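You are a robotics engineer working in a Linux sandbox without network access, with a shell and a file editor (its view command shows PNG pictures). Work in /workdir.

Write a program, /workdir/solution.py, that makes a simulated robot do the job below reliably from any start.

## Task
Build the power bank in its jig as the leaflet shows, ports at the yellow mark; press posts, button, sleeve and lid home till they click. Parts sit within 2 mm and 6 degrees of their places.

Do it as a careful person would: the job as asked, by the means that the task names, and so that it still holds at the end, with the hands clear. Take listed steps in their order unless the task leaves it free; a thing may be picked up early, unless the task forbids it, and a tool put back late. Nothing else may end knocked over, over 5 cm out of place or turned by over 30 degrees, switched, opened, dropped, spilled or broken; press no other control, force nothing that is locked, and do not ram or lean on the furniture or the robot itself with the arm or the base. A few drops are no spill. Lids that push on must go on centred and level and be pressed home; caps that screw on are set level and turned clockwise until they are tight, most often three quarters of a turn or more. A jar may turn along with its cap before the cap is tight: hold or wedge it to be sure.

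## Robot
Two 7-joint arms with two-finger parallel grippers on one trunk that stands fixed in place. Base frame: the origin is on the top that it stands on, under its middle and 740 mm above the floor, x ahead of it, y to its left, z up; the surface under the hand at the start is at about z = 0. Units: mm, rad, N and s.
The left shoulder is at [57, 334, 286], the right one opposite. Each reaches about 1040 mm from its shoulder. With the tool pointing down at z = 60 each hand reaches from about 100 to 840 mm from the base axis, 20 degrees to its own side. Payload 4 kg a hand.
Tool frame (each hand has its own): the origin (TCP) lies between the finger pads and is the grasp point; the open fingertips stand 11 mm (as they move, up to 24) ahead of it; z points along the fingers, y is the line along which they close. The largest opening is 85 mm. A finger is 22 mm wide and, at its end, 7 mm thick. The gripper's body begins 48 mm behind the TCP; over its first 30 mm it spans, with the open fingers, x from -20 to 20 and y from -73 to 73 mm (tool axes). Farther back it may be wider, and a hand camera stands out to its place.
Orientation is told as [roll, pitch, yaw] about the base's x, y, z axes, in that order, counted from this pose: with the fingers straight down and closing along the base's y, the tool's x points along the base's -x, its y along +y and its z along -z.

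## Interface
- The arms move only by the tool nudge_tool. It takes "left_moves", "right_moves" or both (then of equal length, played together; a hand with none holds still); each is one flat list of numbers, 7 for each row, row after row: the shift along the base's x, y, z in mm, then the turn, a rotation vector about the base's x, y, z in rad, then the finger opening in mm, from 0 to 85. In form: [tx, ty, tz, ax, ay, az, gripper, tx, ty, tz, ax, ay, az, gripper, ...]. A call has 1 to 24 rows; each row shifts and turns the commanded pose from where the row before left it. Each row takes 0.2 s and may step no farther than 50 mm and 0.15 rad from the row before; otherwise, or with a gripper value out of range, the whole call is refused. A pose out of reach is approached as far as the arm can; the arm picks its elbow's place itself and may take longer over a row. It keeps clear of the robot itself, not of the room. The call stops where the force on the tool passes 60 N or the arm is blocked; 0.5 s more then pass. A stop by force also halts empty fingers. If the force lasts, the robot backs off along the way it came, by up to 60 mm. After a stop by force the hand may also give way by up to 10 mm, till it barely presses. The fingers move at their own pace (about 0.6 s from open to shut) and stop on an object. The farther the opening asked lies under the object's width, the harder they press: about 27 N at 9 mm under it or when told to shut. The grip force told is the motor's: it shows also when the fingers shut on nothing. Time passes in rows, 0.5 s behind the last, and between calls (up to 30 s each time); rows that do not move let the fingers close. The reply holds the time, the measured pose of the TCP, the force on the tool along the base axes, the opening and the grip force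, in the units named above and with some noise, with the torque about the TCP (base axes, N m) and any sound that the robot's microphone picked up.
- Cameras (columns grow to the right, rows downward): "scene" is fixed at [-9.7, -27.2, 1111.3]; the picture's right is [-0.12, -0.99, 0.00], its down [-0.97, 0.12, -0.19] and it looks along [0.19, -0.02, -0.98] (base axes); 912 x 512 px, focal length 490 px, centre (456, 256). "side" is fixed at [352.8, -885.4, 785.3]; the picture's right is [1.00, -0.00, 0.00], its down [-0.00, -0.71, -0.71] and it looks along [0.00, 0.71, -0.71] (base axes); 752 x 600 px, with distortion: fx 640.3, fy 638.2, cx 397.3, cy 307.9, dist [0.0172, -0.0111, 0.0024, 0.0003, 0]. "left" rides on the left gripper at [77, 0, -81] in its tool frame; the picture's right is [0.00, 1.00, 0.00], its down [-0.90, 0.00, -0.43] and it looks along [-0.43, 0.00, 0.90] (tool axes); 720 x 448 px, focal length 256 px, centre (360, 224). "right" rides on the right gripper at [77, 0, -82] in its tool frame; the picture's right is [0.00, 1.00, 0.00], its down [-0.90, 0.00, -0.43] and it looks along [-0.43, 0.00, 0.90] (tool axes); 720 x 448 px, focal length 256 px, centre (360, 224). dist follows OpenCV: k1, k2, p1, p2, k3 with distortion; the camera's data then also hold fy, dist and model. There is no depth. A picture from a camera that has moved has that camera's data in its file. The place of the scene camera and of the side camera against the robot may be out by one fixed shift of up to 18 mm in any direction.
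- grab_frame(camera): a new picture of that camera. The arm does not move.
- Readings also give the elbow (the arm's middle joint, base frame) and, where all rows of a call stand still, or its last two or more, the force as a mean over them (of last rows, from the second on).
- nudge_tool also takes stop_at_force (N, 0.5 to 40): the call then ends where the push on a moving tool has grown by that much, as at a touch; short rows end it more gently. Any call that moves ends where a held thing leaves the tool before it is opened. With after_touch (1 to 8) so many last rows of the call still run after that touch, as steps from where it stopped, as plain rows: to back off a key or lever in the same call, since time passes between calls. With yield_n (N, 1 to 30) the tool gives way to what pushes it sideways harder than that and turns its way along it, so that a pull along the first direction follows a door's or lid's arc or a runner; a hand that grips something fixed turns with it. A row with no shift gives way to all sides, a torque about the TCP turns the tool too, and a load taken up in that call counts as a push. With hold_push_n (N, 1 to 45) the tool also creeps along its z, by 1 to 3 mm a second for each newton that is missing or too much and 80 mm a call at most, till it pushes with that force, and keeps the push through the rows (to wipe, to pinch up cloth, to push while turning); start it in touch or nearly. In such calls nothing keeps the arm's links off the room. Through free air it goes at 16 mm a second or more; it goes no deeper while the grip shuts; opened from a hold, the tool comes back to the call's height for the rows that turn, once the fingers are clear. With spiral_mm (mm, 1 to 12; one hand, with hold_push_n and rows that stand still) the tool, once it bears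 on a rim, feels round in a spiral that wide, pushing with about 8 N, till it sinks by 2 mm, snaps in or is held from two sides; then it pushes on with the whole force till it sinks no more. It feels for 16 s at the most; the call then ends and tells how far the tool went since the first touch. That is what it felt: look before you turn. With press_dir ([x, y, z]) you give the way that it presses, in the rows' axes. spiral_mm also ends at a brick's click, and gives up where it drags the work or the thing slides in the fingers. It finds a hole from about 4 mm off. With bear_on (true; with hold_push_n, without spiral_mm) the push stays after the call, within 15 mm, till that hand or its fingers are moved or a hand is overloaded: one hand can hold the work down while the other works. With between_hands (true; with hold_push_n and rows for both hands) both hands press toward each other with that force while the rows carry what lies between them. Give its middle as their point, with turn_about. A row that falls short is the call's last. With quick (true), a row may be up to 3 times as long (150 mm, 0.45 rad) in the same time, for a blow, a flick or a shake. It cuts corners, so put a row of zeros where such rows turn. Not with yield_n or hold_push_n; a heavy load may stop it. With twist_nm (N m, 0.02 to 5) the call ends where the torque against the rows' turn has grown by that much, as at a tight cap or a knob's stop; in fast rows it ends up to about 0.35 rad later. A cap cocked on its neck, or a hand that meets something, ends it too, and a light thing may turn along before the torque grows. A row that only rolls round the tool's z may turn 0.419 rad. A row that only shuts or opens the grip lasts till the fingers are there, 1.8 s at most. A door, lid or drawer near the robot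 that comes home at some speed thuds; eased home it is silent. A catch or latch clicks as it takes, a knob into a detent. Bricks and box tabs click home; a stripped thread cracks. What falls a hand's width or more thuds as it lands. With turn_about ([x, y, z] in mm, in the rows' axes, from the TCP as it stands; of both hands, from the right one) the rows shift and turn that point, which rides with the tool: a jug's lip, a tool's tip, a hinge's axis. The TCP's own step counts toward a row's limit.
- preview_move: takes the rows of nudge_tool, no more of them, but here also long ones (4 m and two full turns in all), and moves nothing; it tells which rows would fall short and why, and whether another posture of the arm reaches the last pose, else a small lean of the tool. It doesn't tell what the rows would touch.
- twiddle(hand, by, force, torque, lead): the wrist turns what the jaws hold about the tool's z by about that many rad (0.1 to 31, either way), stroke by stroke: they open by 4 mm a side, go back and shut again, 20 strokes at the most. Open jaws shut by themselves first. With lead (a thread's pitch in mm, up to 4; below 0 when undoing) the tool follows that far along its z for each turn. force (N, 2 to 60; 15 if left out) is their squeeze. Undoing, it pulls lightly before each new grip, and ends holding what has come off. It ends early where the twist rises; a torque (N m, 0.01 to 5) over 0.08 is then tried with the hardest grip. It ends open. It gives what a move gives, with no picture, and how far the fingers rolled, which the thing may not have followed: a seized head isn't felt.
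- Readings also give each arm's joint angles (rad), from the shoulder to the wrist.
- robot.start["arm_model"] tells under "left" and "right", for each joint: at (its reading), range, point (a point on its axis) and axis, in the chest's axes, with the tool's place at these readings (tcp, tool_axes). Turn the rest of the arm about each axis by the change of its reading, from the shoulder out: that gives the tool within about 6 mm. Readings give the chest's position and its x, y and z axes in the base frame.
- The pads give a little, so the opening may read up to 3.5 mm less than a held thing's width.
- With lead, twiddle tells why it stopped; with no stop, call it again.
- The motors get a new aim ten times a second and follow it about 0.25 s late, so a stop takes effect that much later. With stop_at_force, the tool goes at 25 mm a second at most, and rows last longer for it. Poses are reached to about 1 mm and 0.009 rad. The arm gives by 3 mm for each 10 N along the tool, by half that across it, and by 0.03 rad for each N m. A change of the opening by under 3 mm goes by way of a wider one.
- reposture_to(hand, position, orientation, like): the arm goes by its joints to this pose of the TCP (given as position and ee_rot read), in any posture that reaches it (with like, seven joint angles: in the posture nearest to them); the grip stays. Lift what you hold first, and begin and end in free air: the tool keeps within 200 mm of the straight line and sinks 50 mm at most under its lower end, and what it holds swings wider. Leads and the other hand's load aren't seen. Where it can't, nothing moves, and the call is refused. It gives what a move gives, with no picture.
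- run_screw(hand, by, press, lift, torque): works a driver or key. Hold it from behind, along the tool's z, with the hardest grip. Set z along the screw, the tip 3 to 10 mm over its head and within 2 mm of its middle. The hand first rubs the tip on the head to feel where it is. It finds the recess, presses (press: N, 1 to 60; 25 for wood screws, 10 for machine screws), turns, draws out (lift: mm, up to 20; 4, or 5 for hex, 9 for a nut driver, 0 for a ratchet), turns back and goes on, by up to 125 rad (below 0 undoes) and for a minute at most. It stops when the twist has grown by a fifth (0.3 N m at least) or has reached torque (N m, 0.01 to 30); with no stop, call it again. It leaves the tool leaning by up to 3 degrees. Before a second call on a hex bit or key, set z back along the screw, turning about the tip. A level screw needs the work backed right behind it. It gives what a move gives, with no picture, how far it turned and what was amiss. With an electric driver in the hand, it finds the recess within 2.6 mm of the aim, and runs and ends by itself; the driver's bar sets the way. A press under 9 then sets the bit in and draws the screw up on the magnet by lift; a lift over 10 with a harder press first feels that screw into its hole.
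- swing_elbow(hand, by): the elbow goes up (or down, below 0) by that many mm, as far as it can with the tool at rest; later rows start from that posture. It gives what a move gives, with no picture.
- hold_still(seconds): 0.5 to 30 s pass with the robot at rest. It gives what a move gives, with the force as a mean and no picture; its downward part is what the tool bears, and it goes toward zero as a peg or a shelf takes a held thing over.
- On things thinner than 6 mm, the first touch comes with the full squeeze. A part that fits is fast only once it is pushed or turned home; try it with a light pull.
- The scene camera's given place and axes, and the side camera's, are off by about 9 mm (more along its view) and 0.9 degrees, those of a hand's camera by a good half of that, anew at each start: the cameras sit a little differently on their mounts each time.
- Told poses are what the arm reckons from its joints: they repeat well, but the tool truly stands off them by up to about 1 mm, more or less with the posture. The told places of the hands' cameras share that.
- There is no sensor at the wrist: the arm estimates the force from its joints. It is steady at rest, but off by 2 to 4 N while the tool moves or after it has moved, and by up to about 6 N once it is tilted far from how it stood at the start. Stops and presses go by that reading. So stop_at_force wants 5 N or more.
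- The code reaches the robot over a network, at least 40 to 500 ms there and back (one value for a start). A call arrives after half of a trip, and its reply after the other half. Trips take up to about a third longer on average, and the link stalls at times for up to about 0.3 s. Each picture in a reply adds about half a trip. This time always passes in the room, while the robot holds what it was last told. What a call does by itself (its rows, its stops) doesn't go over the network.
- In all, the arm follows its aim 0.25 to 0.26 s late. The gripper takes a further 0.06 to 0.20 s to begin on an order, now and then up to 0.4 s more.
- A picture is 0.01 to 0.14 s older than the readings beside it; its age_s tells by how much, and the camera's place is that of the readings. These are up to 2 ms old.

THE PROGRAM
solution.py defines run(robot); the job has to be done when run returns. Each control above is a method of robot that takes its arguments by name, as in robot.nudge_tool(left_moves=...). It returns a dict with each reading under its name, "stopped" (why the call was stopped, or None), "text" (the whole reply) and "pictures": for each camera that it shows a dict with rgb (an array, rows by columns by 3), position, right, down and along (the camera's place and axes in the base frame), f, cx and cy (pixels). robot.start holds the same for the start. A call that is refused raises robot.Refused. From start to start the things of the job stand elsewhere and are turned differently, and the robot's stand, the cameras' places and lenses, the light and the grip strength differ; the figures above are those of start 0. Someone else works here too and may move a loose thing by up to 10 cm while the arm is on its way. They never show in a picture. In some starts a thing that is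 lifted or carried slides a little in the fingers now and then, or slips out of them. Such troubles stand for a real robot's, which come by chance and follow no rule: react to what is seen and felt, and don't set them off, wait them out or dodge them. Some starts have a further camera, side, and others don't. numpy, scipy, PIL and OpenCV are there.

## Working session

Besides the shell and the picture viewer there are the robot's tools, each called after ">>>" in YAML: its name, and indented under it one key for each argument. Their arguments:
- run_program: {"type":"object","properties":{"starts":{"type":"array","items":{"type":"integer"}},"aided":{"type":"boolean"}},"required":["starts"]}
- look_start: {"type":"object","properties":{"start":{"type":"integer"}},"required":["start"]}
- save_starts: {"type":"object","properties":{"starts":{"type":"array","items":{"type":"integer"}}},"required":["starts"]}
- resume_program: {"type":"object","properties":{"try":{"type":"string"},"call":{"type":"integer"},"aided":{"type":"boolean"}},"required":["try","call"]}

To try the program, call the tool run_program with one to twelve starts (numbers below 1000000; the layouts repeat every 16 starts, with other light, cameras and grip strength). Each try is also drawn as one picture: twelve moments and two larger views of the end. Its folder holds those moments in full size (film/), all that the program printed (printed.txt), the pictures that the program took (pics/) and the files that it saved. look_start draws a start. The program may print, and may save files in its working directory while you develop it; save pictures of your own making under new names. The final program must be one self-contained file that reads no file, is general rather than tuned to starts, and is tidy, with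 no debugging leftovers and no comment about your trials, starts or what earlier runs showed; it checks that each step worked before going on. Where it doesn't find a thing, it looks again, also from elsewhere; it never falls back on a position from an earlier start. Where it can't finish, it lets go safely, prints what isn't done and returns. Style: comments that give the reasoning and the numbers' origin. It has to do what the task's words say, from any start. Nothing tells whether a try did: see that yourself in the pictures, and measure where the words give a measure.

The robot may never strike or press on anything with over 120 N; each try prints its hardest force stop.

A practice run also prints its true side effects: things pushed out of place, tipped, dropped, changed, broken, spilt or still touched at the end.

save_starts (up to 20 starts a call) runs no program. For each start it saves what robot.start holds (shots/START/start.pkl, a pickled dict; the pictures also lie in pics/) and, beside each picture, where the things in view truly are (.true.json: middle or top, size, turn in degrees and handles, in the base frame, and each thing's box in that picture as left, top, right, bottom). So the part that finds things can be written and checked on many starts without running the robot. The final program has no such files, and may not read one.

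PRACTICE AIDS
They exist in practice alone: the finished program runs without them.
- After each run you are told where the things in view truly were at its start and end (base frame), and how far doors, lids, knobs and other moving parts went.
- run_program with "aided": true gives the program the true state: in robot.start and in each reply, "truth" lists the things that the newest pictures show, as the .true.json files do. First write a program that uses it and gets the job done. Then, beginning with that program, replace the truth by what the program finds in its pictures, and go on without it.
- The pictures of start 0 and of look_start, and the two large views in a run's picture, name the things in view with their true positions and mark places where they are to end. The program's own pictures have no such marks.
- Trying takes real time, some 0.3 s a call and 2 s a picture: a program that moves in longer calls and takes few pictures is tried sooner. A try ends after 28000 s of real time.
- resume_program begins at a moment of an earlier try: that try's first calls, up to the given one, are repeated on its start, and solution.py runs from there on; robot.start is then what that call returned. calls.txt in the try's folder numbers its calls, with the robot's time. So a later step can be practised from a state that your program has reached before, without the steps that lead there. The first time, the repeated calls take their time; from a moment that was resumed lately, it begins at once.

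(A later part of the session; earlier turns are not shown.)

```bash
cd /workdir && ls && wc -l src/*.py && cat src/10_geometry.py src/20_shapes.py
```

```text
__pycache__
ba.py
base0.py
both.sh
cal0.pkl
dev.py
devhead.py
devtail.py
drops.py
dump.py
ed.py
ex_asm.py
ex_core.py
ex_fine.py
ex_show.py
kin.py
lay.py
lg.sh
mk.sh
mkholds.py
mont.py
orth.py
pics
plot.py
runs
shots
show.py
solution.py
src
start0
t1.py
t10.py
t11.py
t12.py
t13.py
t14.py
t15.py
t16.py
t2.py
t3.py
t4.py
t5.py
t6.py
t7.py
t8.py
t9.py
tri.py
  159 src/10_geometry.py
  199 src/20_shapes.py
  159 src/30_camera.py
  159 src/40_fit.py
   75 src/45_search.py
  118 src/46_things.py
  132 src/47_bench.py
  205 src/50_arm.py
   60 src/55_grasps.py
  222 src/60_plan.py
  253 src/70_work.py
  197 src/80_build.py
 1938 total
import contextlib
import copy
import itertools
from collections import Counter, namedtuple
from functools import lru_cache

import cv2
import numpy as np
from scipy import ndimage
from scipy.optimize import least_squares, linprog
from scipy.spatial import cKDTree
from scipy.spatial.transform import Rotation

# ---------------------------------------------------------------------------
# Geometry. A pose is a 4 x 4 matrix; lengths are in mm, angles in rad.
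# ---------------------------------------------------------------------------

PI = np.pi
X, Y, Z = np.eye(3)


def unit(v):
    v = np.asarray(v, float)
    return v / np.maximum(np.linalg.norm(v, axis=-1, keepdims=True), 1e-9)


def length(v):
    return np.linalg.norm(v, axis=-1)


def pose(place=(0, 0, 0), axes=np.eye(3)):
    result = np.eye(4)
    result[:3, :3], result[:3, 3] = axes, place
    return result


def shift(x=0.0, y=0.0, z=0.0):
    return pose((x, y, z))


def turn(vector):
    return pose(axes=cv2.Rodrigues(np.array(vector, float))[0])


def turn_of(frame):
    return Rotation.from_matrix(frame[:3, :3]).as_rotvec()


def turn_about(point, vector):
    return pose(point) @ turn(vector) @ pose(-np.asarray(point))


def inverse(frame):
    return pose(-frame[:3, :3].T @ frame[:3, 3], frame[:3, :3].T)


def apply(frame, points):
    return np.asarray(points, float) @ frame[:3, :3].T + frame[:3, 3]


def swing(a, b):
    """The shortest turn, as a rotation vector, that takes direction a to b."""
    normal = np.cross(a, b)
    return unit(normal) * np.arctan2(length(normal), np.dot(a, b))


def yaw_of(frame):
    return np.arctan2(frame[1, 0], frame[0, 0])


def tilt_of(frame):
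    return np.arccos(np.clip(frame[2, 2], -1, 1))


CORNERS = np.array(list(itertools.product((-1.0, 1.0), repeat=3)))


class Boxes:
    """A set of oriented boxes: what hides an edge, and what a hand must miss."""

    def __init__(self, frames=(), halves=()):
        self.frames = np.reshape(frames, (-1, 4, 4))
        self.halves = np.reshape(halves, (-1, 3))

    def __add__(self, other):
        return Boxes(np.concatenate([self.frames, other.frames]),
                     np.concatenate([self.halves, other.halves]))

    def __getitem__(self, which):
        return Boxes(self.frames[which], self.halves[which])

    @property
    def middles(self):
        return self.frames[:, :3, 3]

    def at(self, frame):
        return Boxes(frame @ self.frames, self.halves)

    def grown(self, margin):
        return Boxes(self.frames, np.maximum(self.halves + margin, 0.01))

    def corners(self):
        offsets = (CORNERS * self.halves[:, None]) @ self.frames[:, :3, :3].transpose(0, 2, 1)
        return offsets + self.frames[:, None, :3, 3]

    def bounds(self):
        corners = self.corners().reshape(-1, 3)
        return np.array([corners.min(axis=0), corners.max(axis=0)])

    def local(self, points):
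        return (np.reshape(points, (1, -1, 3)) - self.frames[:, None, :3, 3]) @ self.frames[:, :3, :3]

    def gaps(self, points):
        """Signed distance of every point (columns) from every box (rows)."""
        beyond = np.abs(self.local(points)) - self.halves[:, None]
        return length(np.maximum(beyond, 0)) + np.minimum(beyond.max(axis=-1), 0)

    def heights(self, points):
        """The top of the highest of these level boxes over or under each point."""
        over = (np.abs(self.local(points)) < self.halves[:, None])[..., :2].all(axis=-1)
        return (over * (self.frames[:, 2, 3] + self.halves[:, 2])[:, None]).max(axis=0, initial=0)

    def near(self, points, radius):
        return self[self.gaps(points).min(axis=1) < radius]

    def clearance(self, other):
        """The least gap between two sets of boxes, by separating axes; below 0 they overlap."""
        mine, theirs = np.broadcast_arrays(self.frames[:, None], other.frames[None])
        a, b = mine[..., :3, :3].swapaxes(-1, -2), theirs[..., :3, :3].swapaxes(-1, -2)
        crossed = np.cross(a[:, :, :, None], b[:, :, None]).reshape(*a.shape[:2], 9, 3) + 1e-6 * X
        axes = np.concatenate([a, b, unit(crossed)], axis=2)
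        apart = np.abs(axes @ (mine - theirs)[..., :3, 3:])
        reach = (np.abs(axes @ mine[..., :3, :3]) @ self.halves[:, None, :, None]
                 + np.abs(axes @ theirs[..., :3, :3]) @ other.halves[None, :, :, None])
        return (apart - reach).max(axis=2).min(initial=1e3)

    def hide(self, eye, points):
        """Which points have a box between them and the eye (slab test)."""
        start = self.local(eye)
        ray = self.local(points) - start
        ray[np.abs(ray) < 1e-9] = 1e-9
        a, b = (-self.halves[:, None] - start) / ray, (self.halves[:, None] - start) / ray
        enter, leave = np.minimum(a, b).max(axis=-1), np.maximum(a, b).min(axis=-1)
        return ((enter < leave) & (enter < 1) & (leave > 0)).any(axis=0)


def extents(*spans):
    """Each extent is given as a (low, high) pair, or as a half size."""
    return np.array([np.sort(s) if np.ndim(s) else (-s, s) for s in spans], float)


def box(x, y, z):
    spans = extents(x, y, z)
    return Boxes(pose(spans.mean(axis=1)), (spans[:, 1] - spans[:, 0]) / 2)


def union(boxes):
    return sum(boxes, Boxes())

# ---------------------------------------------------------------------------
# What the things look like. The sizes were measured in close pictures; x runs
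# along the bank, with the ports at -x, and z = 0 is the underside.
# ---------------------------------------------------------------------------

ANY, DARK, WHITE, YELLOW, BLUE, RED, ORANGE, GREEN, BRASS = range(9)
# A colour is a stretch from pale to full in the plane of log(red / green) and
# log(blue / green), with a tolerance, and a range of brightness (table = 105).
COLOURS = np.array([
    (0, 0, 0, 0.01, 9, -99, 999),
    (0, 0, -0.05, -0.05, 0.17, -99, 105),
    (0, 0, 0.03, -0.06, 0.15, 105, 999),
    (0.1, -0.5, 0.17, -1.1, 0.15, 110, 999),
    (-0.1, 0.28, -0.4, 0.55, 0.15, -99, 999),
    (0.45, -0.04, 1.25, -0.12, 0.17, -99, 999),
    (0.42, -0.38, 0.7, -0.9, 0.15, -99, 999),
    (-0.2, -0.32, -0.7, -0.6, 0.15, -99, 999),
    (0.15, -0.52, 0.28, -1.2, 0.15, -99, 999)], np.float32)


class Shape:
    """Solid boxes, and points along the outlines of the faces.

    Each row of `marks` holds a point, the way out of its face, the face's
    normal, the length of outline that it stands for and the face's colour.
    The flank of a rod has no normal: there the point lies on the axis, and
    the way out is as long as the radius.
    """

    def __init__(self, marks=(), blocks=Boxes(), rods=Boxes(), grazing=0.12):
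        self.marks, self.blocks, self.rods = np.reshape(marks, (-1, 11)), blocks, rods
        self.grazing = grazing  # a face that is seen at a flatter angle does not count
        self.solids = blocks + rods
        # Only what surely lies inside the shape is taken to hide an edge.
        self.hiders = (blocks + Boxes(rods.frames, rods.halves * (0.7, 0.7, 1))).grown(-0.15)

    def __add__(self, other):
        return Shape(np.concatenate([self.marks, other.marks]), self.blocks + other.blocks, self.rods + other.rods)

    @property
    def middle(self):
        return self.solids.bounds().mean(axis=0)

    def at(self, frame):
        marks = self.marks.copy()
        marks[:, :9] = (marks[:, :9].reshape(-1, 3) @ frame[:3, :3].T).reshape(-1, 9)
        marks[:, :3] += frame[:3, 3]
        return Shape(marks, self.blocks.at(frame), self.rods.at(frame))

    def unlike(self, other):
        """The same solids with only those outlines that the other shape does not have."""
        point, out, normal = np.split(self.marks[:, :9], 3, axis=1)
        scale = np.repeat((1, 2, 2), 3)
        distance, twin = cKDTree(other.marks[:, :9] * scale).query(self.marks[:, :9] * scale)
        across = np.abs(((other.marks[twin, :3] - point) * out).sum(axis=1))
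        own = (length(normal) > 0.5) & ((distance > 1.3) | (across > 0.5))
        return Shape(self.marks[own], self.blocks, self.rods, grazing=0.3)

    def outline(self, eye):
        """Points, tangents, ways out and colours of the faces turned to the eye."""
        point, out, normal, span, colour = np.split(self.marks.copy(), (3, 6, 9, 10), axis=1)
        flank = length(normal) < 0.5
        axis, radius, sight = unit(out[flank]), length(out[flank])[:, None], eye - point[flank]
        sight -= axis * (sight * axis).sum(axis=1, keepdims=True)
        sine = np.minimum(radius / (length(sight)[:, None] + 1e-6), 1)
        normal[flank], out[flank] = unit(sight), np.cross(axis, unit(sight))
        point[flank] += radius * (out[flank] * np.sqrt(1 - sine ** 2) + normal[flank] * sine)
        facing = (unit(eye - point) * normal).sum(axis=1) > self.grazing
        tangent = np.cross(normal, out) * span
        return point[facing], tangent[facing], out[facing], colour[facing, 0].astype(int)


def marked(points, out, normal, span, colour):
    columns = [np.broadcast_to(v, points.shape) for v in (points, out, normal)]
    return Shape(np.column_stack(columns + [np.full((len(points), 2), (span, colour))]))


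def stations(low, high):
    """Places about 1.2 mm apart along an edge, clear of its rounded corners."""
    inset = min(2.0, (high - low) / 4)
    return np.linspace(low + inset, high - inset, max(2, int((high - low - 2 * inset) / 1.2)))


def panel(x, y, z, colour, facing=1, out=1):
    """A level rectangle; with out = -1, a window in a face of that colour."""
    spans, result = extents(x, y), Shape()
    for axis, side in itertools.product((0, 1), (0, 1)):
        along, across = np.eye(3)[[1 - axis, axis]]
        points = np.outer(stations(*spans[1 - axis]), along) + across * spans[axis, side] + Z * z
        result += marked(points, across * (2 * side - 1) * out, Z * facing, 1.2, colour)
    return result


def spokes(radius):
    angles = np.linspace(0, 2 * PI, int(2 * PI * radius / 0.8), endpoint=False)
    return np.outer(np.cos(angles), X) + np.outer(np.sin(angles), Y)


def disc(radius, z, colour, facing=1):
    return marked(spokes(radius) * radius + Z * z, spokes(radius), Z * facing, 1.2, colour)


def holes(places, radius, z, colour, facing=1):
    rim = marked(spokes(radius) * radius + Z * z, -spokes(radius), Z * facing, 1.2, colour)
    return sum((rim.at(shift(x)) for x in places), Shape())


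def block(x, y, z, colour):
    spans, result = extents(x, y, z), Shape(blocks=box(x, y, z))
    for axis, side in itertools.product(range(3), (0, 1)):
        order = np.roll(range(3), 2 - axis)
        face = panel(*spans[order[:2]], spans[axis, side], colour, facing=2 * side - 1)
        result += face.at(pose(axes=np.eye(3)[:, order]))
    return result


def topped(x, y, z, colour=WHITE):
    """A metal box of which only the top has a steady look."""
    return Shape(blocks=box(x, y, z)) + panel(x, y, z[1], colour)


def rod(radius, low, high, colour):
    result, around = Shape(rods=box(radius, radius, (low, high))), spokes(radius)
    for end, way in ((low, -Z), (high, Z)):
        result += marked(around * radius + Z * end, way, around, 1.2, colour)
        result += marked(np.outer(stations(low, high), Z), way * radius, 0, 1.2, colour)
    return result


def both_ends(shape):
    return shape + shape.at(turn(Z * PI))


POST_PLACES, CELL_PLACES, SWITCH_PLACE = (-73, 73), (-55, -33, -11, 11, 33, 55), 48
MAT_TOP, JIG_TOP = 8, 22

RACK = block(95, 16, (0, 14), WHITE) + holes((-75, -25, 25), 9.5, 14, WHITE) + holes((75,), 4.5, 14, WHITE)
# The jig's origin is the middle of its pocket's floor. The sides of its steel
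# stops mirror the room, so only their tops count.
JIG = (panel(103.3, 37.1, -0.6, DARK) + Shape(blocks=box(103, 37, (MAT_TOP - JIG_TOP, -0.6)))
       + both_ends(topped((84.2, 89.5), 20.5, (0, 4.3)) + topped((66.5, 83), (16, 20.5), (0, 4.3))
                   + topped((66.5, 83), (-20.5, -16), (0, 4.3)))
       + panel((-103, -92), 34.2, 0, YELLOW) + panel((-92, -45), (-34.2, -24), 0, YELLOW))


def bar(height, colour):
    """A part that is threaded on the two posts."""
    return (block(79.9, 11.95, (0, height), colour) + holes(POST_PLACES, 4.4, height, colour)
            + holes(POST_PLACES, 4.4, 0, colour, facing=-1))


def rail(colour):
    """The metal strip shows on both faces, its contact spots only on top."""
    return (bar(4.2, colour) + panel(66.2, 4.1, 4.2, colour, out=-1) + panel(66.2, 4.1, 0, colour, -1, out=-1)
            + holes(CELL_PLACES, 2.5, 4.2, ANY))


def lid_openings(z, facing):
    windows = [panel((x - w, x + w), h, z, WHITE, facing, out=-1)
               for x, w, h in ((-52, 8.3, 4.5), (-28, 8.3, 4.5), (-6, 5.5, 2.8))]
    return sum(windows, holes((SWITCH_PLACE,), 6.2, z, WHITE, facing))


SHAPES = {
    "jig": JIG,
    "rack": RACK,
    "foot": block(82.9, 14.85, (0, 6), DARK) + block(80.1, 12.05, (6, 10), DARK) + holes(POST_PLACES, 4.8, 10, DARK),
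    "post": rod(4, 1.3, 87.7, BRASS) + disc(2.7, 89, BRASS) + disc(2.7, 0, BRASS, facing=-1),
    "minus rail": rail(BLUE),
    "plus rail": rail(RED),
    "deep spacer": (bar(20, DARK) + holes(CELL_PLACES, 10.4, 20, DARK) + holes(CELL_PLACES, 9.55, 19.9, DARK)
                    + holes(CELL_PLACES, 9.55, 0, DARK, -1)),
    "cell": (rod(9, 0.6, 64.4, GREEN) + disc(8.8, 64.7, GREEN) + disc(8.8, 0.3, GREEN, facing=-1)
             + disc(6.75, 65, ANY) + disc(6.45, 0, ANY, facing=-1)
             + rod(3.4, 65, 66.8, ANY) + disc(3.4, 66.8, ANY)),
    "shallow spacer": bar(12, WHITE) + holes(CELL_PLACES, 5.3, 12, WHITE) + holes(CELL_PLACES, 10.45, 0, WHITE, -1),
    "board": (bar(1.4, GREEN) + topped((-59.3, -44.7), 3.4, (1, 12.8), ANY) + topped((-35.3, -20.7), 3.4, (1, 12.8), ANY)
              + topped((-10.5, -1.5), 1.7, (1, 12.8), ANY) + topped((44.6, 51.4), 3.4, (1, 4.5), ANY)),
    "button": rod(5, 0, 9.5, ORANGE) + disc(5.2, 9.2, ORANGE) + disc(4.3, 10, ORANGE) + disc(5, 0, ORANGE, facing=-1),
    "sleeve": (block(83, 14.9, (0, 88), BLUE) + panel(80.9, 12.8, 88, BLUE, out=-1)
               + panel(80.9, 12.8, 0, BLUE, -1, out=-1)),
    "lid": block(80.1, 12, (0, 4.5), WHITE) + block(83, 15, (4.5, 10), WHITE) + lid_openings(10, 1) + lid_openings(0, -1),
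}

# The leaflet's steps. `x` is the part's place along the bank; `entry` and `seat`
# are the heights of its underside over the jig's floor where it first meets
# what is built, and where it is home.
Step = namedtuple("Step", "kind x entry seat")
STEPS = [Step("foot", 0, 5, 0),
         *(Step("post", x, 10, 2) for x in POST_PLACES),
         Step("minus rail", 0, 91, 10),
         Step("deep spacer", 0, 91, 14),
         *(Step("cell", x, 34, 14) for x in CELL_PLACES),
         Step("shallow spacer", 0, 91, 70),
         Step("plus rail", 0, 91, 82),
         Step("board", 0, 91, 86),
         Step("button", SWITCH_PLACE, 95, 90),
         Step("sleeve", 0, 91, 6),
         Step("lid", 0, 101, 89.5)]
```

```bash
cd /workdir && cat src/30_camera.py src/40_fit.py src/45_search.py
```

```text
# ---------------------------------------------------------------------------
# The gripper's shape, and the hand cameras
# ---------------------------------------------------------------------------

def fingertip(opening):
    """How far the fingertips stand ahead of the TCP.

    The fingers swing on 57 mm links, which gives the data sheet's 11 mm when
    open and 24 mm when shut.
    """
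    return np.sqrt(57.15 ** 2 - (opening / 2 - 5.3) ** 2) - 33.0


def link_box(start, end, half_width):
    """A link between two joints, which are given by their y and z."""
    start, end = np.r_[0, start], np.r_[0, end]
    return box(half_width, 7, length(end - start) / 2 + 6).at(pose((start + end) / 2) @ turn(swing(Z, end - start)))


def gripper_boxes(opening):
    """Fingers, links and palm in the tool frame, as the other hand's camera shows them."""
    tip, inner = fingertip(opening), opening / 2
    finger = (box(11, (inner, inner + 7.5), (tip - 40, tip))
              + box(8, (inner + 7, inner + 14), (tip - 42, tip - 14))
              + box(14, (inner + 1, inner + 30), (tip - 62, tip - 41))
              + link_box((12.7, -78), (inner + 7.4, tip - 48), 19.5)
              + link_box((60, -82), (inner + 26, tip - 59), 15))
    return finger + finger.at(turn(Z * PI)) + box(20, 30, (-140, -50)) + box(38, 43, (-140, -68))


# The camera in the tool frame, by the data sheet.
NOMINAL_MOUNT = pose((76.8, 0, -81.4), np.array([[0, 1, 0], unit([-0.9028, 0, -0.43]),
                                                 unit([-0.43, 0, 0.9028])]).T)


class Lens:
    """What is learnt about one hand camera: its mounting error and colour cast."""

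    def __init__(self):
        self.error = np.eye(4)
        self.gain = np.ones(3, np.float32)


class View:
    """One picture of a hand camera."""

    def __init__(self, picture, tool, opening, lens):
        self.rgb = np.ascontiguousarray(picture["rgb"], np.uint8)
        self.tool, self.opening, self.lens = tool, opening, lens
        self.f, self.mask = picture["f"], None
        self.hiders = Boxes()  # what is in the way in this picture only
        self.centre = np.array([picture["cx"], picture["cy"]]) - 0.5  # pixel centres
        # The told camera and the told tool each have a small error of their
        # own, so the mean of the two is taken.
        axes = np.array([picture["right"], picture["down"], picture["along"]]).T
        by_tool = tool @ NOMINAL_MOUNT
        gap = inverse(by_tool) @ pose(picture["position"], axes)
        self.told = by_tool @ pose(gap[:3, 3] / 2) @ turn(turn_of(gap) / 2)

    @property
    def frame(self):
        return self.told @ self.lens.error

    @property
    def eye(self):
        return self.frame[:3, 3]

    def in_hand(self, hiders):
        """The same picture with the tool frame as its world: held things stand still in it."""
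        view, back = copy.copy(self), inverse(self.tool)
        view.told, view.tool = back @ self.told, np.eye(4)
        # Between the pads a thing shows in front of the fingers, so they are not masked but only hide.
        view.hiders = hiders.at(back) + gripper_boxes(self.opening + 1.5)
        view.mask = np.pad(np.ones_like(self.rgb[4:-4, 4:-4, 0]), 4)
        return view

    def project(self, points):
        local = apply(inverse(self.frame), points)
        return local[..., :2] / np.maximum(local[..., 2:], 1.0) * self.f + self.centre

    def shows(self, points):
        """Which points lie in the picture, and not behind the hand's own fingers."""
        if self.mask is None:
            self.mask = cv2.erode(self.free_mask(), np.ones((7, 7), np.uint8), borderValue=0)
        pixels = np.clip(self.project(points) + 0.5, 0, np.subtract(self.mask.shape[::-1], 1)).astype(int)
        return self.mask[pixels[..., 1], pixels[..., 0]] > 0

    def free_mask(self):
        """1 where the picture shows the room, 0 on the hand's own fingers."""
        mask = np.ones(self.rgb.shape[:2], np.uint8)
        for corners in self.project(gripper_boxes(self.opening).grown(1.5).at(self.tool).corners()):
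            cv2.fillConvexPoly(mask, cv2.convexHull(corners.astype(np.int32)), 0)
        return mask


def sample(image, pixels, interpolation=cv2.INTER_LINEAR):
    pixels = pixels.astype(np.float32)
    return cv2.remap(image, pixels[..., 0], pixels[..., 1], interpolation)


def balance_colours(views):
    """Make the greys grey, and give the table a set brightness."""
    pixels = np.concatenate([view.rgb[:250:8, ::8].reshape(-1, 3) for view in views]) + 1.0
    ratios = pixels / pixels[:, 1:2]
    cast = np.median(ratios[np.abs(np.log(ratios)).max(axis=1) < 0.15], axis=0)
    views[0].lens.gain = (105 / np.median(pixels[:, 1]) / cast).astype(np.float32)


def matched_rays(views):
    """Features seen in two views each: the view numbers and the camera rays."""
    sift = cv2.SIFT_create(nfeatures=900, contrastThreshold=0.02, enable_precise_upscale=True)
    features = []
    for view in views:
        mask = cv2.erode(view.free_mask(), np.ones((25, 25), np.uint8))
        keys, descriptors = sift.detectAndCompute(cv2.cvtColor(view.rgb, cv2.COLOR_RGB2GRAY), mask)
        sharp = [n for n, key in enumerate(keys) if key.size < 7]  # big blobs are placed loosely
        rays = unit([[*(keys[n].pt - view.centre), view.f] for n in sharp])
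        features.append((rays, descriptors[sharp]) if len(sharp) > 2 else None)
    numbers, rays = [], []
    for i, j in itertools.combinations(range(len(views)), 2):
        if features[i] and features[j] and length(views[i].eye - views[j].eye) > 25:
            for best, second in cv2.BFMatcher().knnMatch(features[i][1], features[j][1], k=2):
                if best.distance < 0.7 * second.distance:
                    numbers.append((i, j))
                    rays.append((features[i][0][best.queryIdx], features[j][0][best.trainIdx]))
    return np.array(numbers), np.array(rays)


def feature_points(views):
    """Where the features lie whose two rays meet, at a fair angle."""
    numbers, rays = matched_rays(views)
    frames = np.array([view.frame for view in views])[numbers]
    first, second = np.einsum("nkij,nkj->kni", frames[..., :3, :3], rays)
    base, normal = frames[:, 1, :3, 3] - frames[:, 0, :3, 3], np.cross(first, second)
    distance = (np.cross(base, second) * normal).sum(axis=1) / (length(normal) ** 2 + 1e-9)
    meet = (np.abs((base * unit(normal)).sum(axis=1)) < 0.8) & (length(normal) > 0.15) & (distance > 0)
    return (frames[:, 0, :3, 3] + first * distance[:, None])[meet]


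def calibrate_by_features(views):
    """Find the mounting error that makes the rays to each feature meet."""
    numbers, rays = matched_rays(views)
    told = np.array([view.told for view in views])

    def misses(error, keep):
        frames = (told @ pose(error[:3]) @ turn(error[3:]))[numbers[keep]]
        world = np.einsum("nkij,nkj->nki", frames[..., :3, :3], rays[keep])
        base = frames[:, 1, :3, 3] - frames[:, 0, :3, 3]
        spans = np.cross(base[:, None], world)
        return views[0].f * (spans[:, 0] * world[:, 1]).sum(axis=1) / length(spans.reshape(-1, 6))

    error = np.zeros(6)
    # Pixels. A mount that is 10 mm and a degree off misses by up to about 15.
    for gate, scale in ((18, 3), (4, 0.6), (1.2, 0.2)):
        keep = np.abs(misses(error, slice(None))) < gate
        error = least_squares(misses, error, args=(keep,), loss="cauchy", f_scale=scale, x_scale="jac").x
    views[0].lens.error = pose(error[:3]) @ turn(error[3:])

# ---------------------------------------------------------------------------
# Fitting a shape to pictures
# ---------------------------------------------------------------------------

STEP = 0.5  # pixels between the samples of a profile


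def colour_match(rgb, colour):
    """How well each pixel fits a colour, from 0 to 1."""
    pale_x, pale_y, full_x, full_y, tolerance, darkest, brightest = np.moveaxis(COLOURS[colour], -1, 0)
    red, green, blue = np.moveaxis(rgb, -1, 0)
    x, y = np.log((red + 12) / (green + 12)) - pale_x, np.log((blue + 12) / (green + 12)) - pale_y
    run_x, run_y = full_x - pale_x, full_y - pale_y
    along = np.clip((x * run_x + y * run_y) / (run_x ** 2 + run_y ** 2), 0, 1)
    hue = np.exp(-0.5 * ((x - along * run_x) ** 2 + (y - along * run_y) ** 2) / tolerance ** 2)
    bright = np.maximum(np.maximum(red, green), blue)
    return hue * np.clip(np.minimum(bright - darkest, brightest - bright) / 60 + 0.5, 0, 1)


class Edges:
    """A shape's outline in one view, with the picture's edges across it."""

    def __init__(self, view, shape, hiders, spacing):
        self.view = view
        point, tangent, out, colour = shape.outline(view.eye)
        pixel = view.project(point)
        along = view.project(point + tangent) - pixel
        # Thin the points out to an even spacing in the picture.
        inside = view.shows(point)
        keep = np.flatnonzero(np.diff((length(along) * inside).cumsum() // spacing, prepend=0))
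        keep = keep[~(hiders + shape.hiders + view.hiders).hide(view.eye, point[keep])]
        self.point, self.pixel, self.colour = point[keep], pixel[keep], colour[keep]
        self.along = unit(along[keep])
        self.normal = self.along[:, ::-1] * (-1, 1)  # out of the face, as it is seen from the front

    def __len__(self):
        return len(self.point)

    def rates(self, pivot):
        """Pixels that each point moves outward per shift and turn of the pivot frame."""
        camera = self.view.frame
        local = apply(inverse(camera), self.point)
        push = np.column_stack([self.normal, -(self.normal * local[:, :2]).sum(axis=1) / local[:, 2]])
        push = (push * self.view.f / local[:, 2:]) @ camera[:3, :3].T @ pivot[:3, :3]
        return np.column_stack([push, np.cross(apply(inverse(pivot), self.point), push)])

    def scan(self, reach):
        """The edges within reach: how much each looks like the face's, and its offset."""
        steps = int(reach / STEP) + 6
        offsets = np.arange(-steps, steps + 1) * STEP
        line = self.pixel[:, None] + self.normal[:, None] * offsets[:, None]
        left, middle, right = (sample(self.view.rgb, line + self.along[:, None] * side, cv2.INTER_CUBIC)
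                               .astype(np.float32) for side in (-1, 0, 1))
        rgb = ndimage.gaussian_filter1d(left + middle + right, 1.1, axis=1) / 3
        slope = length(np.gradient(rgb, STEP, axis=1))
        sideways = ndimage.uniform_filter1d(length(right - left), 3, axis=1) / 2
        before, after = np.roll(slope, 1, axis=1), np.roll(slope, -1, axis=1)
        peak = (slope > before) & (slope >= after) & (np.abs(offsets) <= reach)
        where = offsets + STEP * 0.5 * (after - before) / np.maximum(2 * slope - before - after, 1e-3) * peak
        # Grain gives slopes of about 2 levels a pixel, more where it is bright.
        contrast = np.maximum(slope ** 2 - sideways ** 2, 0) / (2.5 + rgb.mean(axis=2) / 25) ** 2
        inner = colour_match(rgb * self.view.lens.gain, self.colour[:, None])
        inner = np.maximum(np.roll(inner, 2, axis=1), np.roll(inner, 4, axis=1))
        return peak * contrast / (1 + contrast) * (0.15 + 0.85 * inner), where


def moved(pivot, change):
    return pivot @ pose(change[:3]) @ turn(change[3:]) @ inverse(pivot)


def best_change(score, rates, spread, so_far):
    """Random search for the small move that puts most points on edges."""
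    random = np.random.default_rng(0)
    rows, middle = np.arange(len(score))[:, None] * score.shape[1], score.shape[1] // 2
    mean, scatter = np.zeros(6), np.eye(6)
    for _ in range(9):
        tries = mean + random.standard_normal((160, 6)) @ np.linalg.cholesky(scatter).T
        offsets = (rates * spread / STEP) @ tries.T
        blur = np.clip(0.5 * np.median(offsets.std(axis=1)), 1.2, 12)
        soft = np.minimum(ndimage.gaussian_filter1d(score, blur, axis=1) * blur * 2.5, 1)
        columns = np.clip(offsets + middle + 0.5, 0, 2 * middle).astype(int)
        merit = soft.ravel()[rows + columns].mean(axis=0) - 0.004 * ((tries + so_far / spread) ** 2).sum(axis=1)
        elite = tries[np.argsort(-merit)[:20]]
        mean, scatter = elite.mean(axis=0), 0.7 * np.cov(elite.T) + 0.3 * scatter
    return mean * spread


def nearest_edges(score, where, offsets, width):
    """For each point, the weight and offset of the best edge near it."""
    weights = score * np.exp(-0.5 * ((where - offsets[:, None]) / width) ** 2)
    best = (np.arange(len(score)), weights.argmax(axis=1))
    return weights[best], where[best]


def polish(score, where, rates, spread, so_far, worth=150):
    """Least squares on the nearest edges. Neighbours share their errors, so all
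    of them count as no more than `worth` edges that are good to a pixel."""
    change = np.zeros(len(spread))
    for width in (1.2, 1.0, 0.8, 0.6, 0.6):
        weight, offset = nearest_edges(score, where, rates @ change, width)
        weight = weight * worth / max(weight.sum(), worth)
        normal = rates.T @ (rates * weight[:, None]) + np.diag(spread ** -2.0)
        change = np.linalg.solve(normal, rates.T @ (weight * offset) - so_far / spread ** 2)
    return change


def fit(shape, frame, views, spread, hiders=Boxes(), pivot=None):
    """Move a shape from a guess onto its edges in the views.

    `spread` tells how far off the guess may be, in shifts and turns of the
    pivot frame (by default the shape's axes, at its middle). Returns the
    pose and the share of the outline that the pictures bear out.
    """
    pivot = frame @ pose(shape.middle) if pivot is None else pivot
    spread, total, share = np.array(spread, float), np.zeros(6), 0.0
    hiders = hiders.near(pivot[:3, 3], 250)
    for searching, spacing in ((True, 5), (False, 3), (False, 3)):
        placed = shape.at(moved(pivot, total) @ frame)
        outlines = [edges for view in views if len(edges := Edges(view, placed, hiders, spacing))]
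        if sum(map(len, outlines)) < 6:
            return frame, 0.0
        rates = np.concatenate([edges.rates(pivot) for edges in outlines])
        reach = np.clip(2.5 * np.percentile(length(rates * spread), 90), 3, 40) if searching else 3
        score, where = map(np.concatenate, zip(*(edges.scan(reach) for edges in outlines)))
        change = best_change(score, rates, spread, total) if searching else polish(score, where, rates, spread, total)
        total += change
        # Each axis needs its own support, or any long edge would pass for a bar.
        telling = unit(rates[:, :3]) ** 2 + 1e-3
        share = np.cbrt(np.prod(nearest_edges(score, where, rates @ change, 1.0)[0] @ telling / telling.sum(axis=0)))
    return moved(pivot, total) @ frame, share


def evidence(shape, views, hiders=Boxes(), chance=0.4):
    """The length of outline (half pixels) that the pictures bear out, beyond the share that chance would."""
    total = 0.0
    for view in views:
        if len(edges := Edges(view, shape, hiders, 1.5)):
            total += 3 * (nearest_edges(*edges.scan(3), np.zeros(len(edges)), 0.8)[0] - chance).sum()
    return total


def calibrate_by_shapes(views, things):
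    """Trim a camera's mount on level things of known height, and their places with it."""
    spread = np.array([(0.7, 1.0, 2.0, 0.002, 0.002, 0.002)] + [(2, 2, 0.01, 1e-4, 1e-4, 0.01)] * len(things)).ravel()
    total = np.zeros(len(spread))
    for _ in range(4):
        scans, rates = [], []
        for (number, thing), view in itertools.product(enumerate(things, 1), views):
            if len(edges := Edges(view, thing.shape.at(thing.frame), Boxes(), 10)):
                rate = np.zeros((len(edges), 1 + len(things), 6))
                rate[:, 0], rate[:, number] = -edges.rates(view.frame), edges.rates(thing.frame)
                scans.append(edges.scan(3))
                rates.append(rate.reshape(len(edges), -1))
        change = polish(*map(np.concatenate, (*zip(*scans), rates)), spread, total, worth=2000)
        total += change
        mount, *others = (moved(np.eye(4), step) for step in change.reshape(-1, 6))
        views[0].lens.error = views[0].lens.error @ mount
        for thing, move in zip(things, others):
            thing.frame = thing.frame @ move
# ---------------------------------------------------------------------------
# Searching the table for a shape
# ---------------------------------------------------------------------------

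GRID = 2.0  # mm for each pixel of a map


class TableMap:
    """Edges and colours on level planes, blended from the views that look most steeply down."""

    def __init__(self, views, low, high):
        self.low = np.array(low, float)
        self.size = tuple(int(n) for n in (high - self.low) / GRID)
        self.layers, self.planes = [self.flatten(view) for view in views], {}

    @staticmethod
    def flatten(view):
        """The view as a camera that looks straight down would have it."""
        slopes = np.arange(-200, 201) / 200
        rays = np.dstack([*np.meshgrid(slopes, slopes), -np.ones((401, 401))])
        points = view.eye + rays * view.eye[2]
        rgb = cv2.GaussianBlur(sample(view.rgb, view.project(points)) * view.lens.gain, (0, 0), 0.7)
        dx, dy = (cv2.Sobel(rgb, -1, *order, scale=1 / 8) for order in ((1, 0), (0, 1)))
        # An edge's direction is doubled, so that it is the same from either side.
        edges = np.dstack([(dx * dx - dy * dy).sum(axis=2), 2 * (dx * dy).sum(axis=2)])
        edges /= ((dx * dx + dy * dy).sum(axis=2) + (3 + rgb.mean(axis=2) / 20) ** 2)[..., None]
        weight = view.shows(points) * length(rays) ** -16 * (300 / view.eye[2]) ** 2
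        return view.eye, np.clip(rgb, 0, 255).astype(np.uint8), np.dstack([edges, weight]).astype(np.float32)

    def plane(self, height, colour):
        if (height, colour) not in self.planes:
            total = np.zeros((*self.size[::-1], 4), np.float32)
            for eye, rgb, rest in self.layers:
                weight = rest[..., 2:]
                layer = np.dstack([rest[..., :2], colour_match(rgb.astype(np.float32), colour), weight ** 0]) * weight
                scale = (eye[2] - height) / 200 / GRID
                to_map = np.column_stack([np.eye(2) * scale, (eye[:2] - self.low) / GRID - 200 * scale])
                total += cv2.warpAffine(layer, to_map, self.size)
            self.planes[height, colour] = cv2.GaussianBlur(total[..., :3] / (total[..., 3:] + 1e-4), (0, 0), 0.8)
        return self.planes[height, colour]

    @staticmethod
    def template(shape):
        """A shape seen from above: edges along its outline, its colour inside and not outside."""
        eye = Z * 1e5
        point, tangent, _, colour = shape.outline(eye)
        seen = ~shape.hiders.hide(eye, point)
        point, tangent, colour = point[seen], tangent[seen, :2], colour[seen]
        main, out, weight = np.bincount(colour).argmax(), unit(tangent)[:, ::-1] * (1, -1), length(tangent)
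        reach = int(np.abs(point[:, :2]).max() / GRID) + 3
        kernel = np.zeros((2 * reach + 1, 2 * reach + 1, 3), np.float32)
        for channel, offset, value in ((0, 0, out[:, 0] ** 2 - out[:, 1] ** 2), (1, 0, 2 * out[:, 0] * out[:, 1]),
                                       (2, -1.5, 0.6 * (colour == main)), (2, 3, -0.3 * (colour == main))):
            column, row = np.round((point[:, :2] + out * offset) / GRID + reach).astype(int).T
            np.add.at(kernel[..., channel], (row, column), value * weight / weight.sum())
        return kernel, np.median(point[:, 2]), main

    def guesses(self, shape, rest, yaws, supports, count):
        """The likeliest poses of a shape that rests in this way at one of these heights."""
        best, poses = np.full(self.size[::-1], -1, np.float32), []
        which = np.zeros(best.shape, int)
        for yaw in yaws:
            kernel, height, colour = self.template(shape.at(turn(Z * yaw) @ rest))
            for support in supports:
                plane = self.plane(8 * ((height + support) // 8) + 4, colour)
                plane = cv2.copyMakeBorder(plane, *[len(kernel) // 2] * 4, cv2.BORDER_CONSTANT)
                score = cv2.matchTemplate(plane, kernel, cv2.TM_CCORR)
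                which[score > best] = len(poses)
                best = np.maximum(best, score)
                poses.append(shift(z=support) @ turn(Z * yaw) @ rest)
        peaks = np.argwhere(best == ndimage.maximum_filter(best, 11))
        peaks = peaks[np.argsort(-best[tuple(peaks.T)])[:count]]
        return [shift(*(self.low + GRID * peak[::-1])) @ poses[which[tuple(peak)]] for peak in peaks]
```

```bash
cd /workdir && cat src/46_things.py src/47_bench.py
```

```text
# ---------------------------------------------------------------------------
# The loose parts
# ---------------------------------------------------------------------------

ROUND = ("post", "cell", "button")
ONE_WAY = ("jig", "board", "lid")  # their two ends differ
ALIKE_ENDS = ("post", "sleeve")  # they look the same upside down, but do not click so


def nearest_views(views, point, count):
    """The closest views of a point, all of one hand: the arms disagree by up to 2 mm."""
    showing = sorted((view for view in views if view.shows(point[None])[0]), key=lambda view: length(view.eye - point))
    return [view for view in showing if view.lens is showing[0].lens][:count]


def resting(kind, up):
    """How a part rests when its direction `up` is uppermost.

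    Returns a frame in the part, at the middle of the face that it lies on with
    x along that face, and the part's size along the axes of that frame.
    """
    faces = [Z, -Z, unit(up * (1, 1, 0))] if kind in ROUND else [Z, -Z, Y, -Y, X, -X]
    top = max(faces, key=up.dot)
    along = X if top[2] or not (kind in ROUND or top[0]) else Z
    axes = np.column_stack([along, np.cross(top, along), top])
    size = length(axes.T * np.ptp(SHAPES[kind].solids.bounds(), axis=0))
    return pose(SHAPES[kind].middle - top * size[2] / 2, axes), size


class Thing:
    def __init__(self, kind, frame):
        self.kind, self.shape, self.frame = kind, SHAPES[kind], frame
        self.share = 0.0  # of its outline, that the last pictures bore out
        self.top_seen = False  # whether a hand has looked straight at its top or underside
        self.toppled = abs(frame[2, 2]) < 0.7  # whether it was found on its side

    @property
    def solids(self):
        return self.shape.solids.at(self.frame)

    @property
    def middle(self):
        return apply(self.frame, self.shape.middle)

    @property
    def up(self):
        """Which way is up, in the part's own axes."""
        return self.frame[2, :3]

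    def refit(self, views, off, hiders=Boxes()):
        """Fit the pose to the views, from a guess that is about `off` mm wrong."""
        if self.kind not in ROUND:
            turns = (0.03, 0.015, 0.015)
        elif abs(self.up[2]) > 0.995:
            turns = (0.003, 0.003, 1e-4)  # what stands on so small an end stands straight
        else:
            turns = np.array([1, 1, 1e-3]) * 0.7 / self.shape.middle[2]
        self.frame, self.share = fit(self.shape, self.frame, views, off * np.r_[1, 1, 1, turns], hiders)
        return self

    def bed(self, ground, views, hiders):
        """Take a bar's tilt from the ground that it lies on, unless the pictures speak against it.

        From above, its roll shows only to about 5 degrees. At rest, its middle
        is as low as the ground under its underside lets it be.
        """
        if self.kind in ROUND:
            return
        rest, size = resting(self.kind, self.up)
        top = self.frame @ rest @ shift(z=size[2])  # it is the top that the pictures place well
        sole = shift(*top[:2, 3]) @ turn(Z * yaw_of(top))
        grid = np.array(list(itertools.product(np.linspace(-0.5, 0.5, 81), np.linspace(-0.5, 0.5, 25), [0]))) * size
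        rise_x, rise_y, height = linprog(Z, -grid - Z, -ground.heights(apply(sole, grid)),
                                         bounds=[(-0.7, 0.7), (-0.7, 0.7), (0, None)]).x
        bedded = sole @ shift(z=height) @ turn_about(Z * size[2], np.arcsin([rise_y, -rise_x, 0])) @ inverse(rest)
        frame, share = fit(self.shape, bedded, views, (1.5, 1.5, 0.7, 0.004, 0.004, 0.01), hiders, pivot=bedded @ rest)
        if share > self.share - 0.06:
            self.frame, self.share = frame, share

    def turned_over(self, axis=X):
        """The same thing after half a turn about the middle of its main body."""
        solids = self.shape.solids
        return Thing(self.kind, self.frame @ turn_about(solids.middles[solids.halves.prod(axis=1).argmax()], axis * PI))

    def merit(self, axis, views, hiders):
        """What speaks for this pose against the one turned over. Top up has the benefit of the doubt."""
        telltales = self.shape.at(self.frame).unlike(self.shape.at(self.turned_over(axis).frame))
        if self.kind in ROUND:  # from farther off, the rings on their ends run together
            views = [view for view in views if length(view.eye - self.middle) < 190]
        return evidence(telltales, views, hiders, chance=0.3 - 0.1 * self.up[2]) + 5 * self.up[2]

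    def choose_side(self, views, hiders):
        """Turned over or end for end, only details differ. Returns whether it had been taken wrongly."""
        axes = () if self.kind in ALIKE_ENDS or self.top_seen else (Z, X, Y, Z) if self.kind in ONE_WAY else (X,)
        before = self.frame
        for axis in axes:
            other = self.turned_over(axis).refit(views, 1.5, hiders)
            if other.merit(axis, views, hiders) > self.merit(axis, views, hiders) + 12:
                self.frame, self.share = other.frame, other.share
        return self.frame is not before


def candidates(table, views, kind, attitude, count, supports, hiders=Boxes()):
    """Places where a thing may lie with this roll and pitch, each fitted to the nearest views."""
    shape, (roll, pitch), found = SHAPES[kind], attitude, []
    rest = turn(Y * pitch) @ turn(X * roll) @ pose(-shape.middle)
    rest = shift(z=-shape.solids.at(rest).bounds()[0, 2]) @ rest
    leaning = pitch or roll % (PI / 2)
    round_trip = 2 * PI if leaning or kind in ONE_WAY else 0.01 if kind in ROUND and roll != PI / 2 else PI
    for frame in table.guesses(shape, rest, np.arange(0, round_trip, 0.07), supports, count):
        thing = Thing(kind, frame)
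        near = nearest_views(views, thing.middle, 5)
        if leaning and near:
            thing.refit(near, 7, hiders)
        if len(near) > 1 and thing.refit(near, 4, hiders).share > 0.15:
            found.append(thing.refit(near, 2, hiders))
    return found


# ---------------------------------------------------------------------------
# What is where
# ---------------------------------------------------------------------------

TABLE_AREA = np.array([(-60, -680), (740, 580)])  # as far as the hands reach on the table
# Shares of an outline: a true fit has 0.5 to 0.9, less if partly hidden; patterned cloth can give 0.4.
SURE, FAIR, LIKELY = 0.52, 0.44, 0.28
# The trunk's foot, bracket and mast, and the feet of the two arms.
OWN_BODY = (box(52, 52, (0, 100)) + box((-110, 78), 32, (90, 190)) + box((-160, -70), 30, (0, 1100))
            + box((12, 108), (282, 378), (0, 240)) + box((12, 108), (-378, -282), (0, 240)))
# In the jig's frame: the mat with its six rests, and the leaflet's stand with the wall behind it.
MAT = box(380, (-125, 145), (-JIG_TOP, MAT_TOP - JIG_TOP)) + union(
    box(3.5, 16, (0, 7)).at(shift(x + end, y, MAT_TOP - JIG_TOP))
    for x, y in ((-222, -23), (222, -23), (222, -89)) for end in (-52, 52))
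BACKDROP = (box(215, (0, 60), (0, 320)).at(shift(0, 163, -JIG_TOP) @ turn(-X * 0.54))
            + box(900, (395, 500), (0, 1200)))
RACK_PLACES = [shift(x, 10, MAT_TOP - JIG_TOP) @ turn(Z * PI / 2) for x in (-352, 352)]
LEVEL = np.array([1, 1, 0.01, 1e-4, 1e-4, 0.01])  # the freedom of a level thing of known height
# Rolls and pitches to search with: upright, on the side and upside down; and leaning on something.
LEVEL_ATTITUDES = [(0, 0), (PI / 2, 0), (PI, 0)]
LEANING_ATTITUDES = [(0, 0.2), (0, 0.5), (0.8, 0), (1.25, 0), (PI / 2, 0.3), (2.4, 0), (PI, 0.2), (PI, 0.5)]


class Bench:
    def __init__(self):
        self.jig, self.racks = None, []
        self.loose = []  # things that lie about
        self.clutter = Boxes()  # other things, as far as they are known
        self.empty_places = []  # where a find did not stand a closer look
        self.built = Shape()  # in the frame of the stack
        self.stack = np.eye(4)

    def standing(self, but=None):
        """Everything whose pose is known, as shapes in the base frame."""
        things = [thing for thing in [self.jig] + self.racks + self.loose if thing not in (None, but)]
        return [(thing.shape, thing.frame) for thing in things] + [(self.built, self.stack)]

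    def hiders(self, but=None):
        return union(shape.hiders.at(frame) for shape, frame in self.standing(but))

    def ground(self):
        return box(2000, 2000, (-100, 0)) + (MAT.at(self.jig.frame) if self.jig else Boxes())

    def supports(self):
        return self.ground() + union(thing.solids for thing in [self.jig] + self.racks)

    def obstacles(self, but=None):
        things = union(shape.solids.at(frame) for shape, frame in self.standing(but))
        return things + (OWN_BODY + (BACKDROP.at(self.jig.frame) if self.jig else Boxes())).grown(6)

    def find_jig(self, table, views):
        """Find the jig and the racks, trim each camera on them, and note the clutter."""
        found = [jig for jig in candidates(table, views, "jig", (0, 0), 3, (MAT_TOP,)) if jig.share > LIKELY]
        if not found:
            return
        best = max(found, key=lambda jig: jig.share).frame
        ways = [shift(*best[:2, 3], JIG_TOP) @ turn(Z * (yaw_of(best) + half)) for half in (0, PI)]
        near = nearest_views(views, best[:3, 3], 8)
        self.jig = Thing("jig", max(ways, key=lambda frame: evidence(JIG.at(frame), near)))
        self.racks = [Thing("rack", self.jig.frame @ place) for place in RACK_PLACES]
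        for lens in dict.fromkeys(view.lens for view in views):
            own = [view for view in views if view.lens is lens]
            for thing in [self.jig] + self.racks:
                thing.frame, _ = fit(thing.shape, thing.frame, nearest_views(own, thing.middle, 8), 3 * LEVEL)
            calibrate_by_shapes(own, [self.jig] + self.racks)
            self.find_clutter(own)
        self.stack = self.jig.frame

    def in_racks(self, views, kind):
        """Rods that may stand in the racks' holes; from above they are too small to search for."""
        places = {"post": (75,), "cell": (-75, -25, 25)}.get(kind, ())
        things = [Thing(kind, rack.frame @ shift(x)) for rack in self.racks for x in places]
        return [thing.refit(nearest_views(views, thing.middle, 5), 2, self.hiders()) for thing in things]

    def on_stack(self, views, step):
        """The step's part, if it has been left in or over its place; else None."""
        things = [Thing(step.kind, self.stack @ shift(step.x, 0, height))
                  for height in np.arange(step.seat, step.entry + 5, 5)]
        best = max((thing.refit(nearest_views(views, thing.middle, 5), 2, self.hiders()) for thing in things),
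                   key=lambda thing: thing.share)
        return best if best.share > FAIR else None

    def find_clutter(self, views):
        """Mark whatever else stands out from the table, by the features on it."""
        points = feature_points(views)
        points = points[(points[:, 2] > 14) & (points[:, 2] < 125) & (self.obstacles().gaps(points).min(axis=0) > 6)]
        self.clutter += union(box(8, 8, 8).at(pose(point)) for point in np.unique((points / 5).round() * 5, axis=0))

    def clear_clutter(self, thing):
        """A part's own features are no clutter; nor are lone ones, which are mismatches."""
        clutter = self.clutter[thing.solids.gaps(self.clutter.middles).min(axis=0) > 12]
        apart = length((clutter.middles[:, None] - clutter.middles)[..., :2])
        self.clutter = clutter[((apart > 15) & (apart < 60)).sum(axis=1) > 3]

    def add(self, thing, views):
        """Take a find into the loose things. What has toppled off the mat lies with its top away from it."""
        self.clear_clutter(thing)
        hiders, inside = self.hiders() + self.clutter, apply(inverse(self.jig.frame), thing.middle)
        outward = self.jig.frame[:3, :2] @ (inside - np.clip(inside, *MAT.bounds()))[:2]
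        if thing.frame[:3, 2] @ (Z + 0.5 * unit(outward)) < 0:
            thing.frame = thing.turned_over().refit(views, 1.5, hiders).frame
        thing.choose_side(views, hiders)
        thing.bed(self.supports(), views, hiders)
        self.loose.append(thing)

    def find_parts(self, table, views, wanted, effort):
        """Add the wanted parts to the loose things, the surest first. Returns what is still missing.

        With an effort of 1 or 2, they may also lean or lie on the stack, and weaker finds are accepted.
        """
        wanted = Counter(wanted)
        found = [(thing, False) for kind in wanted for thing in self.in_racks(views, kind)]
        tops = set(JIG_TOP + self.built.solids.heights(np.outer((-55, 55), X)))
        rounds = [(attitude, (0, MAT_TOP)) for attitude in LEVEL_ATTITUDES]
        if effort:
            rounds += [(attitude, (top,)) for top in tops | {JIG_TOP} for attitude in LEVEL_ATTITUDES]
            rounds += [(attitude, (top,)) for top in sorted(tops | {MAT_TOP + 4}) for attitude in LEANING_ATTITUDES]
        for number, (attitude, supports) in enumerate(rounds, 1):
            needed = SURE if number < len(rounds) else FAIR if effort < 2 else LIKELY
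            for kind, count in wanted.items():
                found += [(thing, True) for thing in candidates(table, views, kind, attitude, count + 4 + 4 * effort, supports,
                                                                self.hiders() + self.clutter if effort else Boxes())]
            for thing, in_the_open in sorted(found, key=lambda entry: -entry[0].share):
                tried = any(length(thing.middle - place) < 12 for place in self.empty_places)
                taken = (self.hiders() + self.ground()[:2].grown(-3) if in_the_open
                         else union(other.solids for other in self.loose))
                if thing.share > (SURE if tried else needed) and wanted[thing.kind] and thing.solids.clearance(taken) > -3:
                    self.add(thing, nearest_views(views, thing.middle, 5))
                    wanted -= Counter([thing.kind])
        return wanted
```

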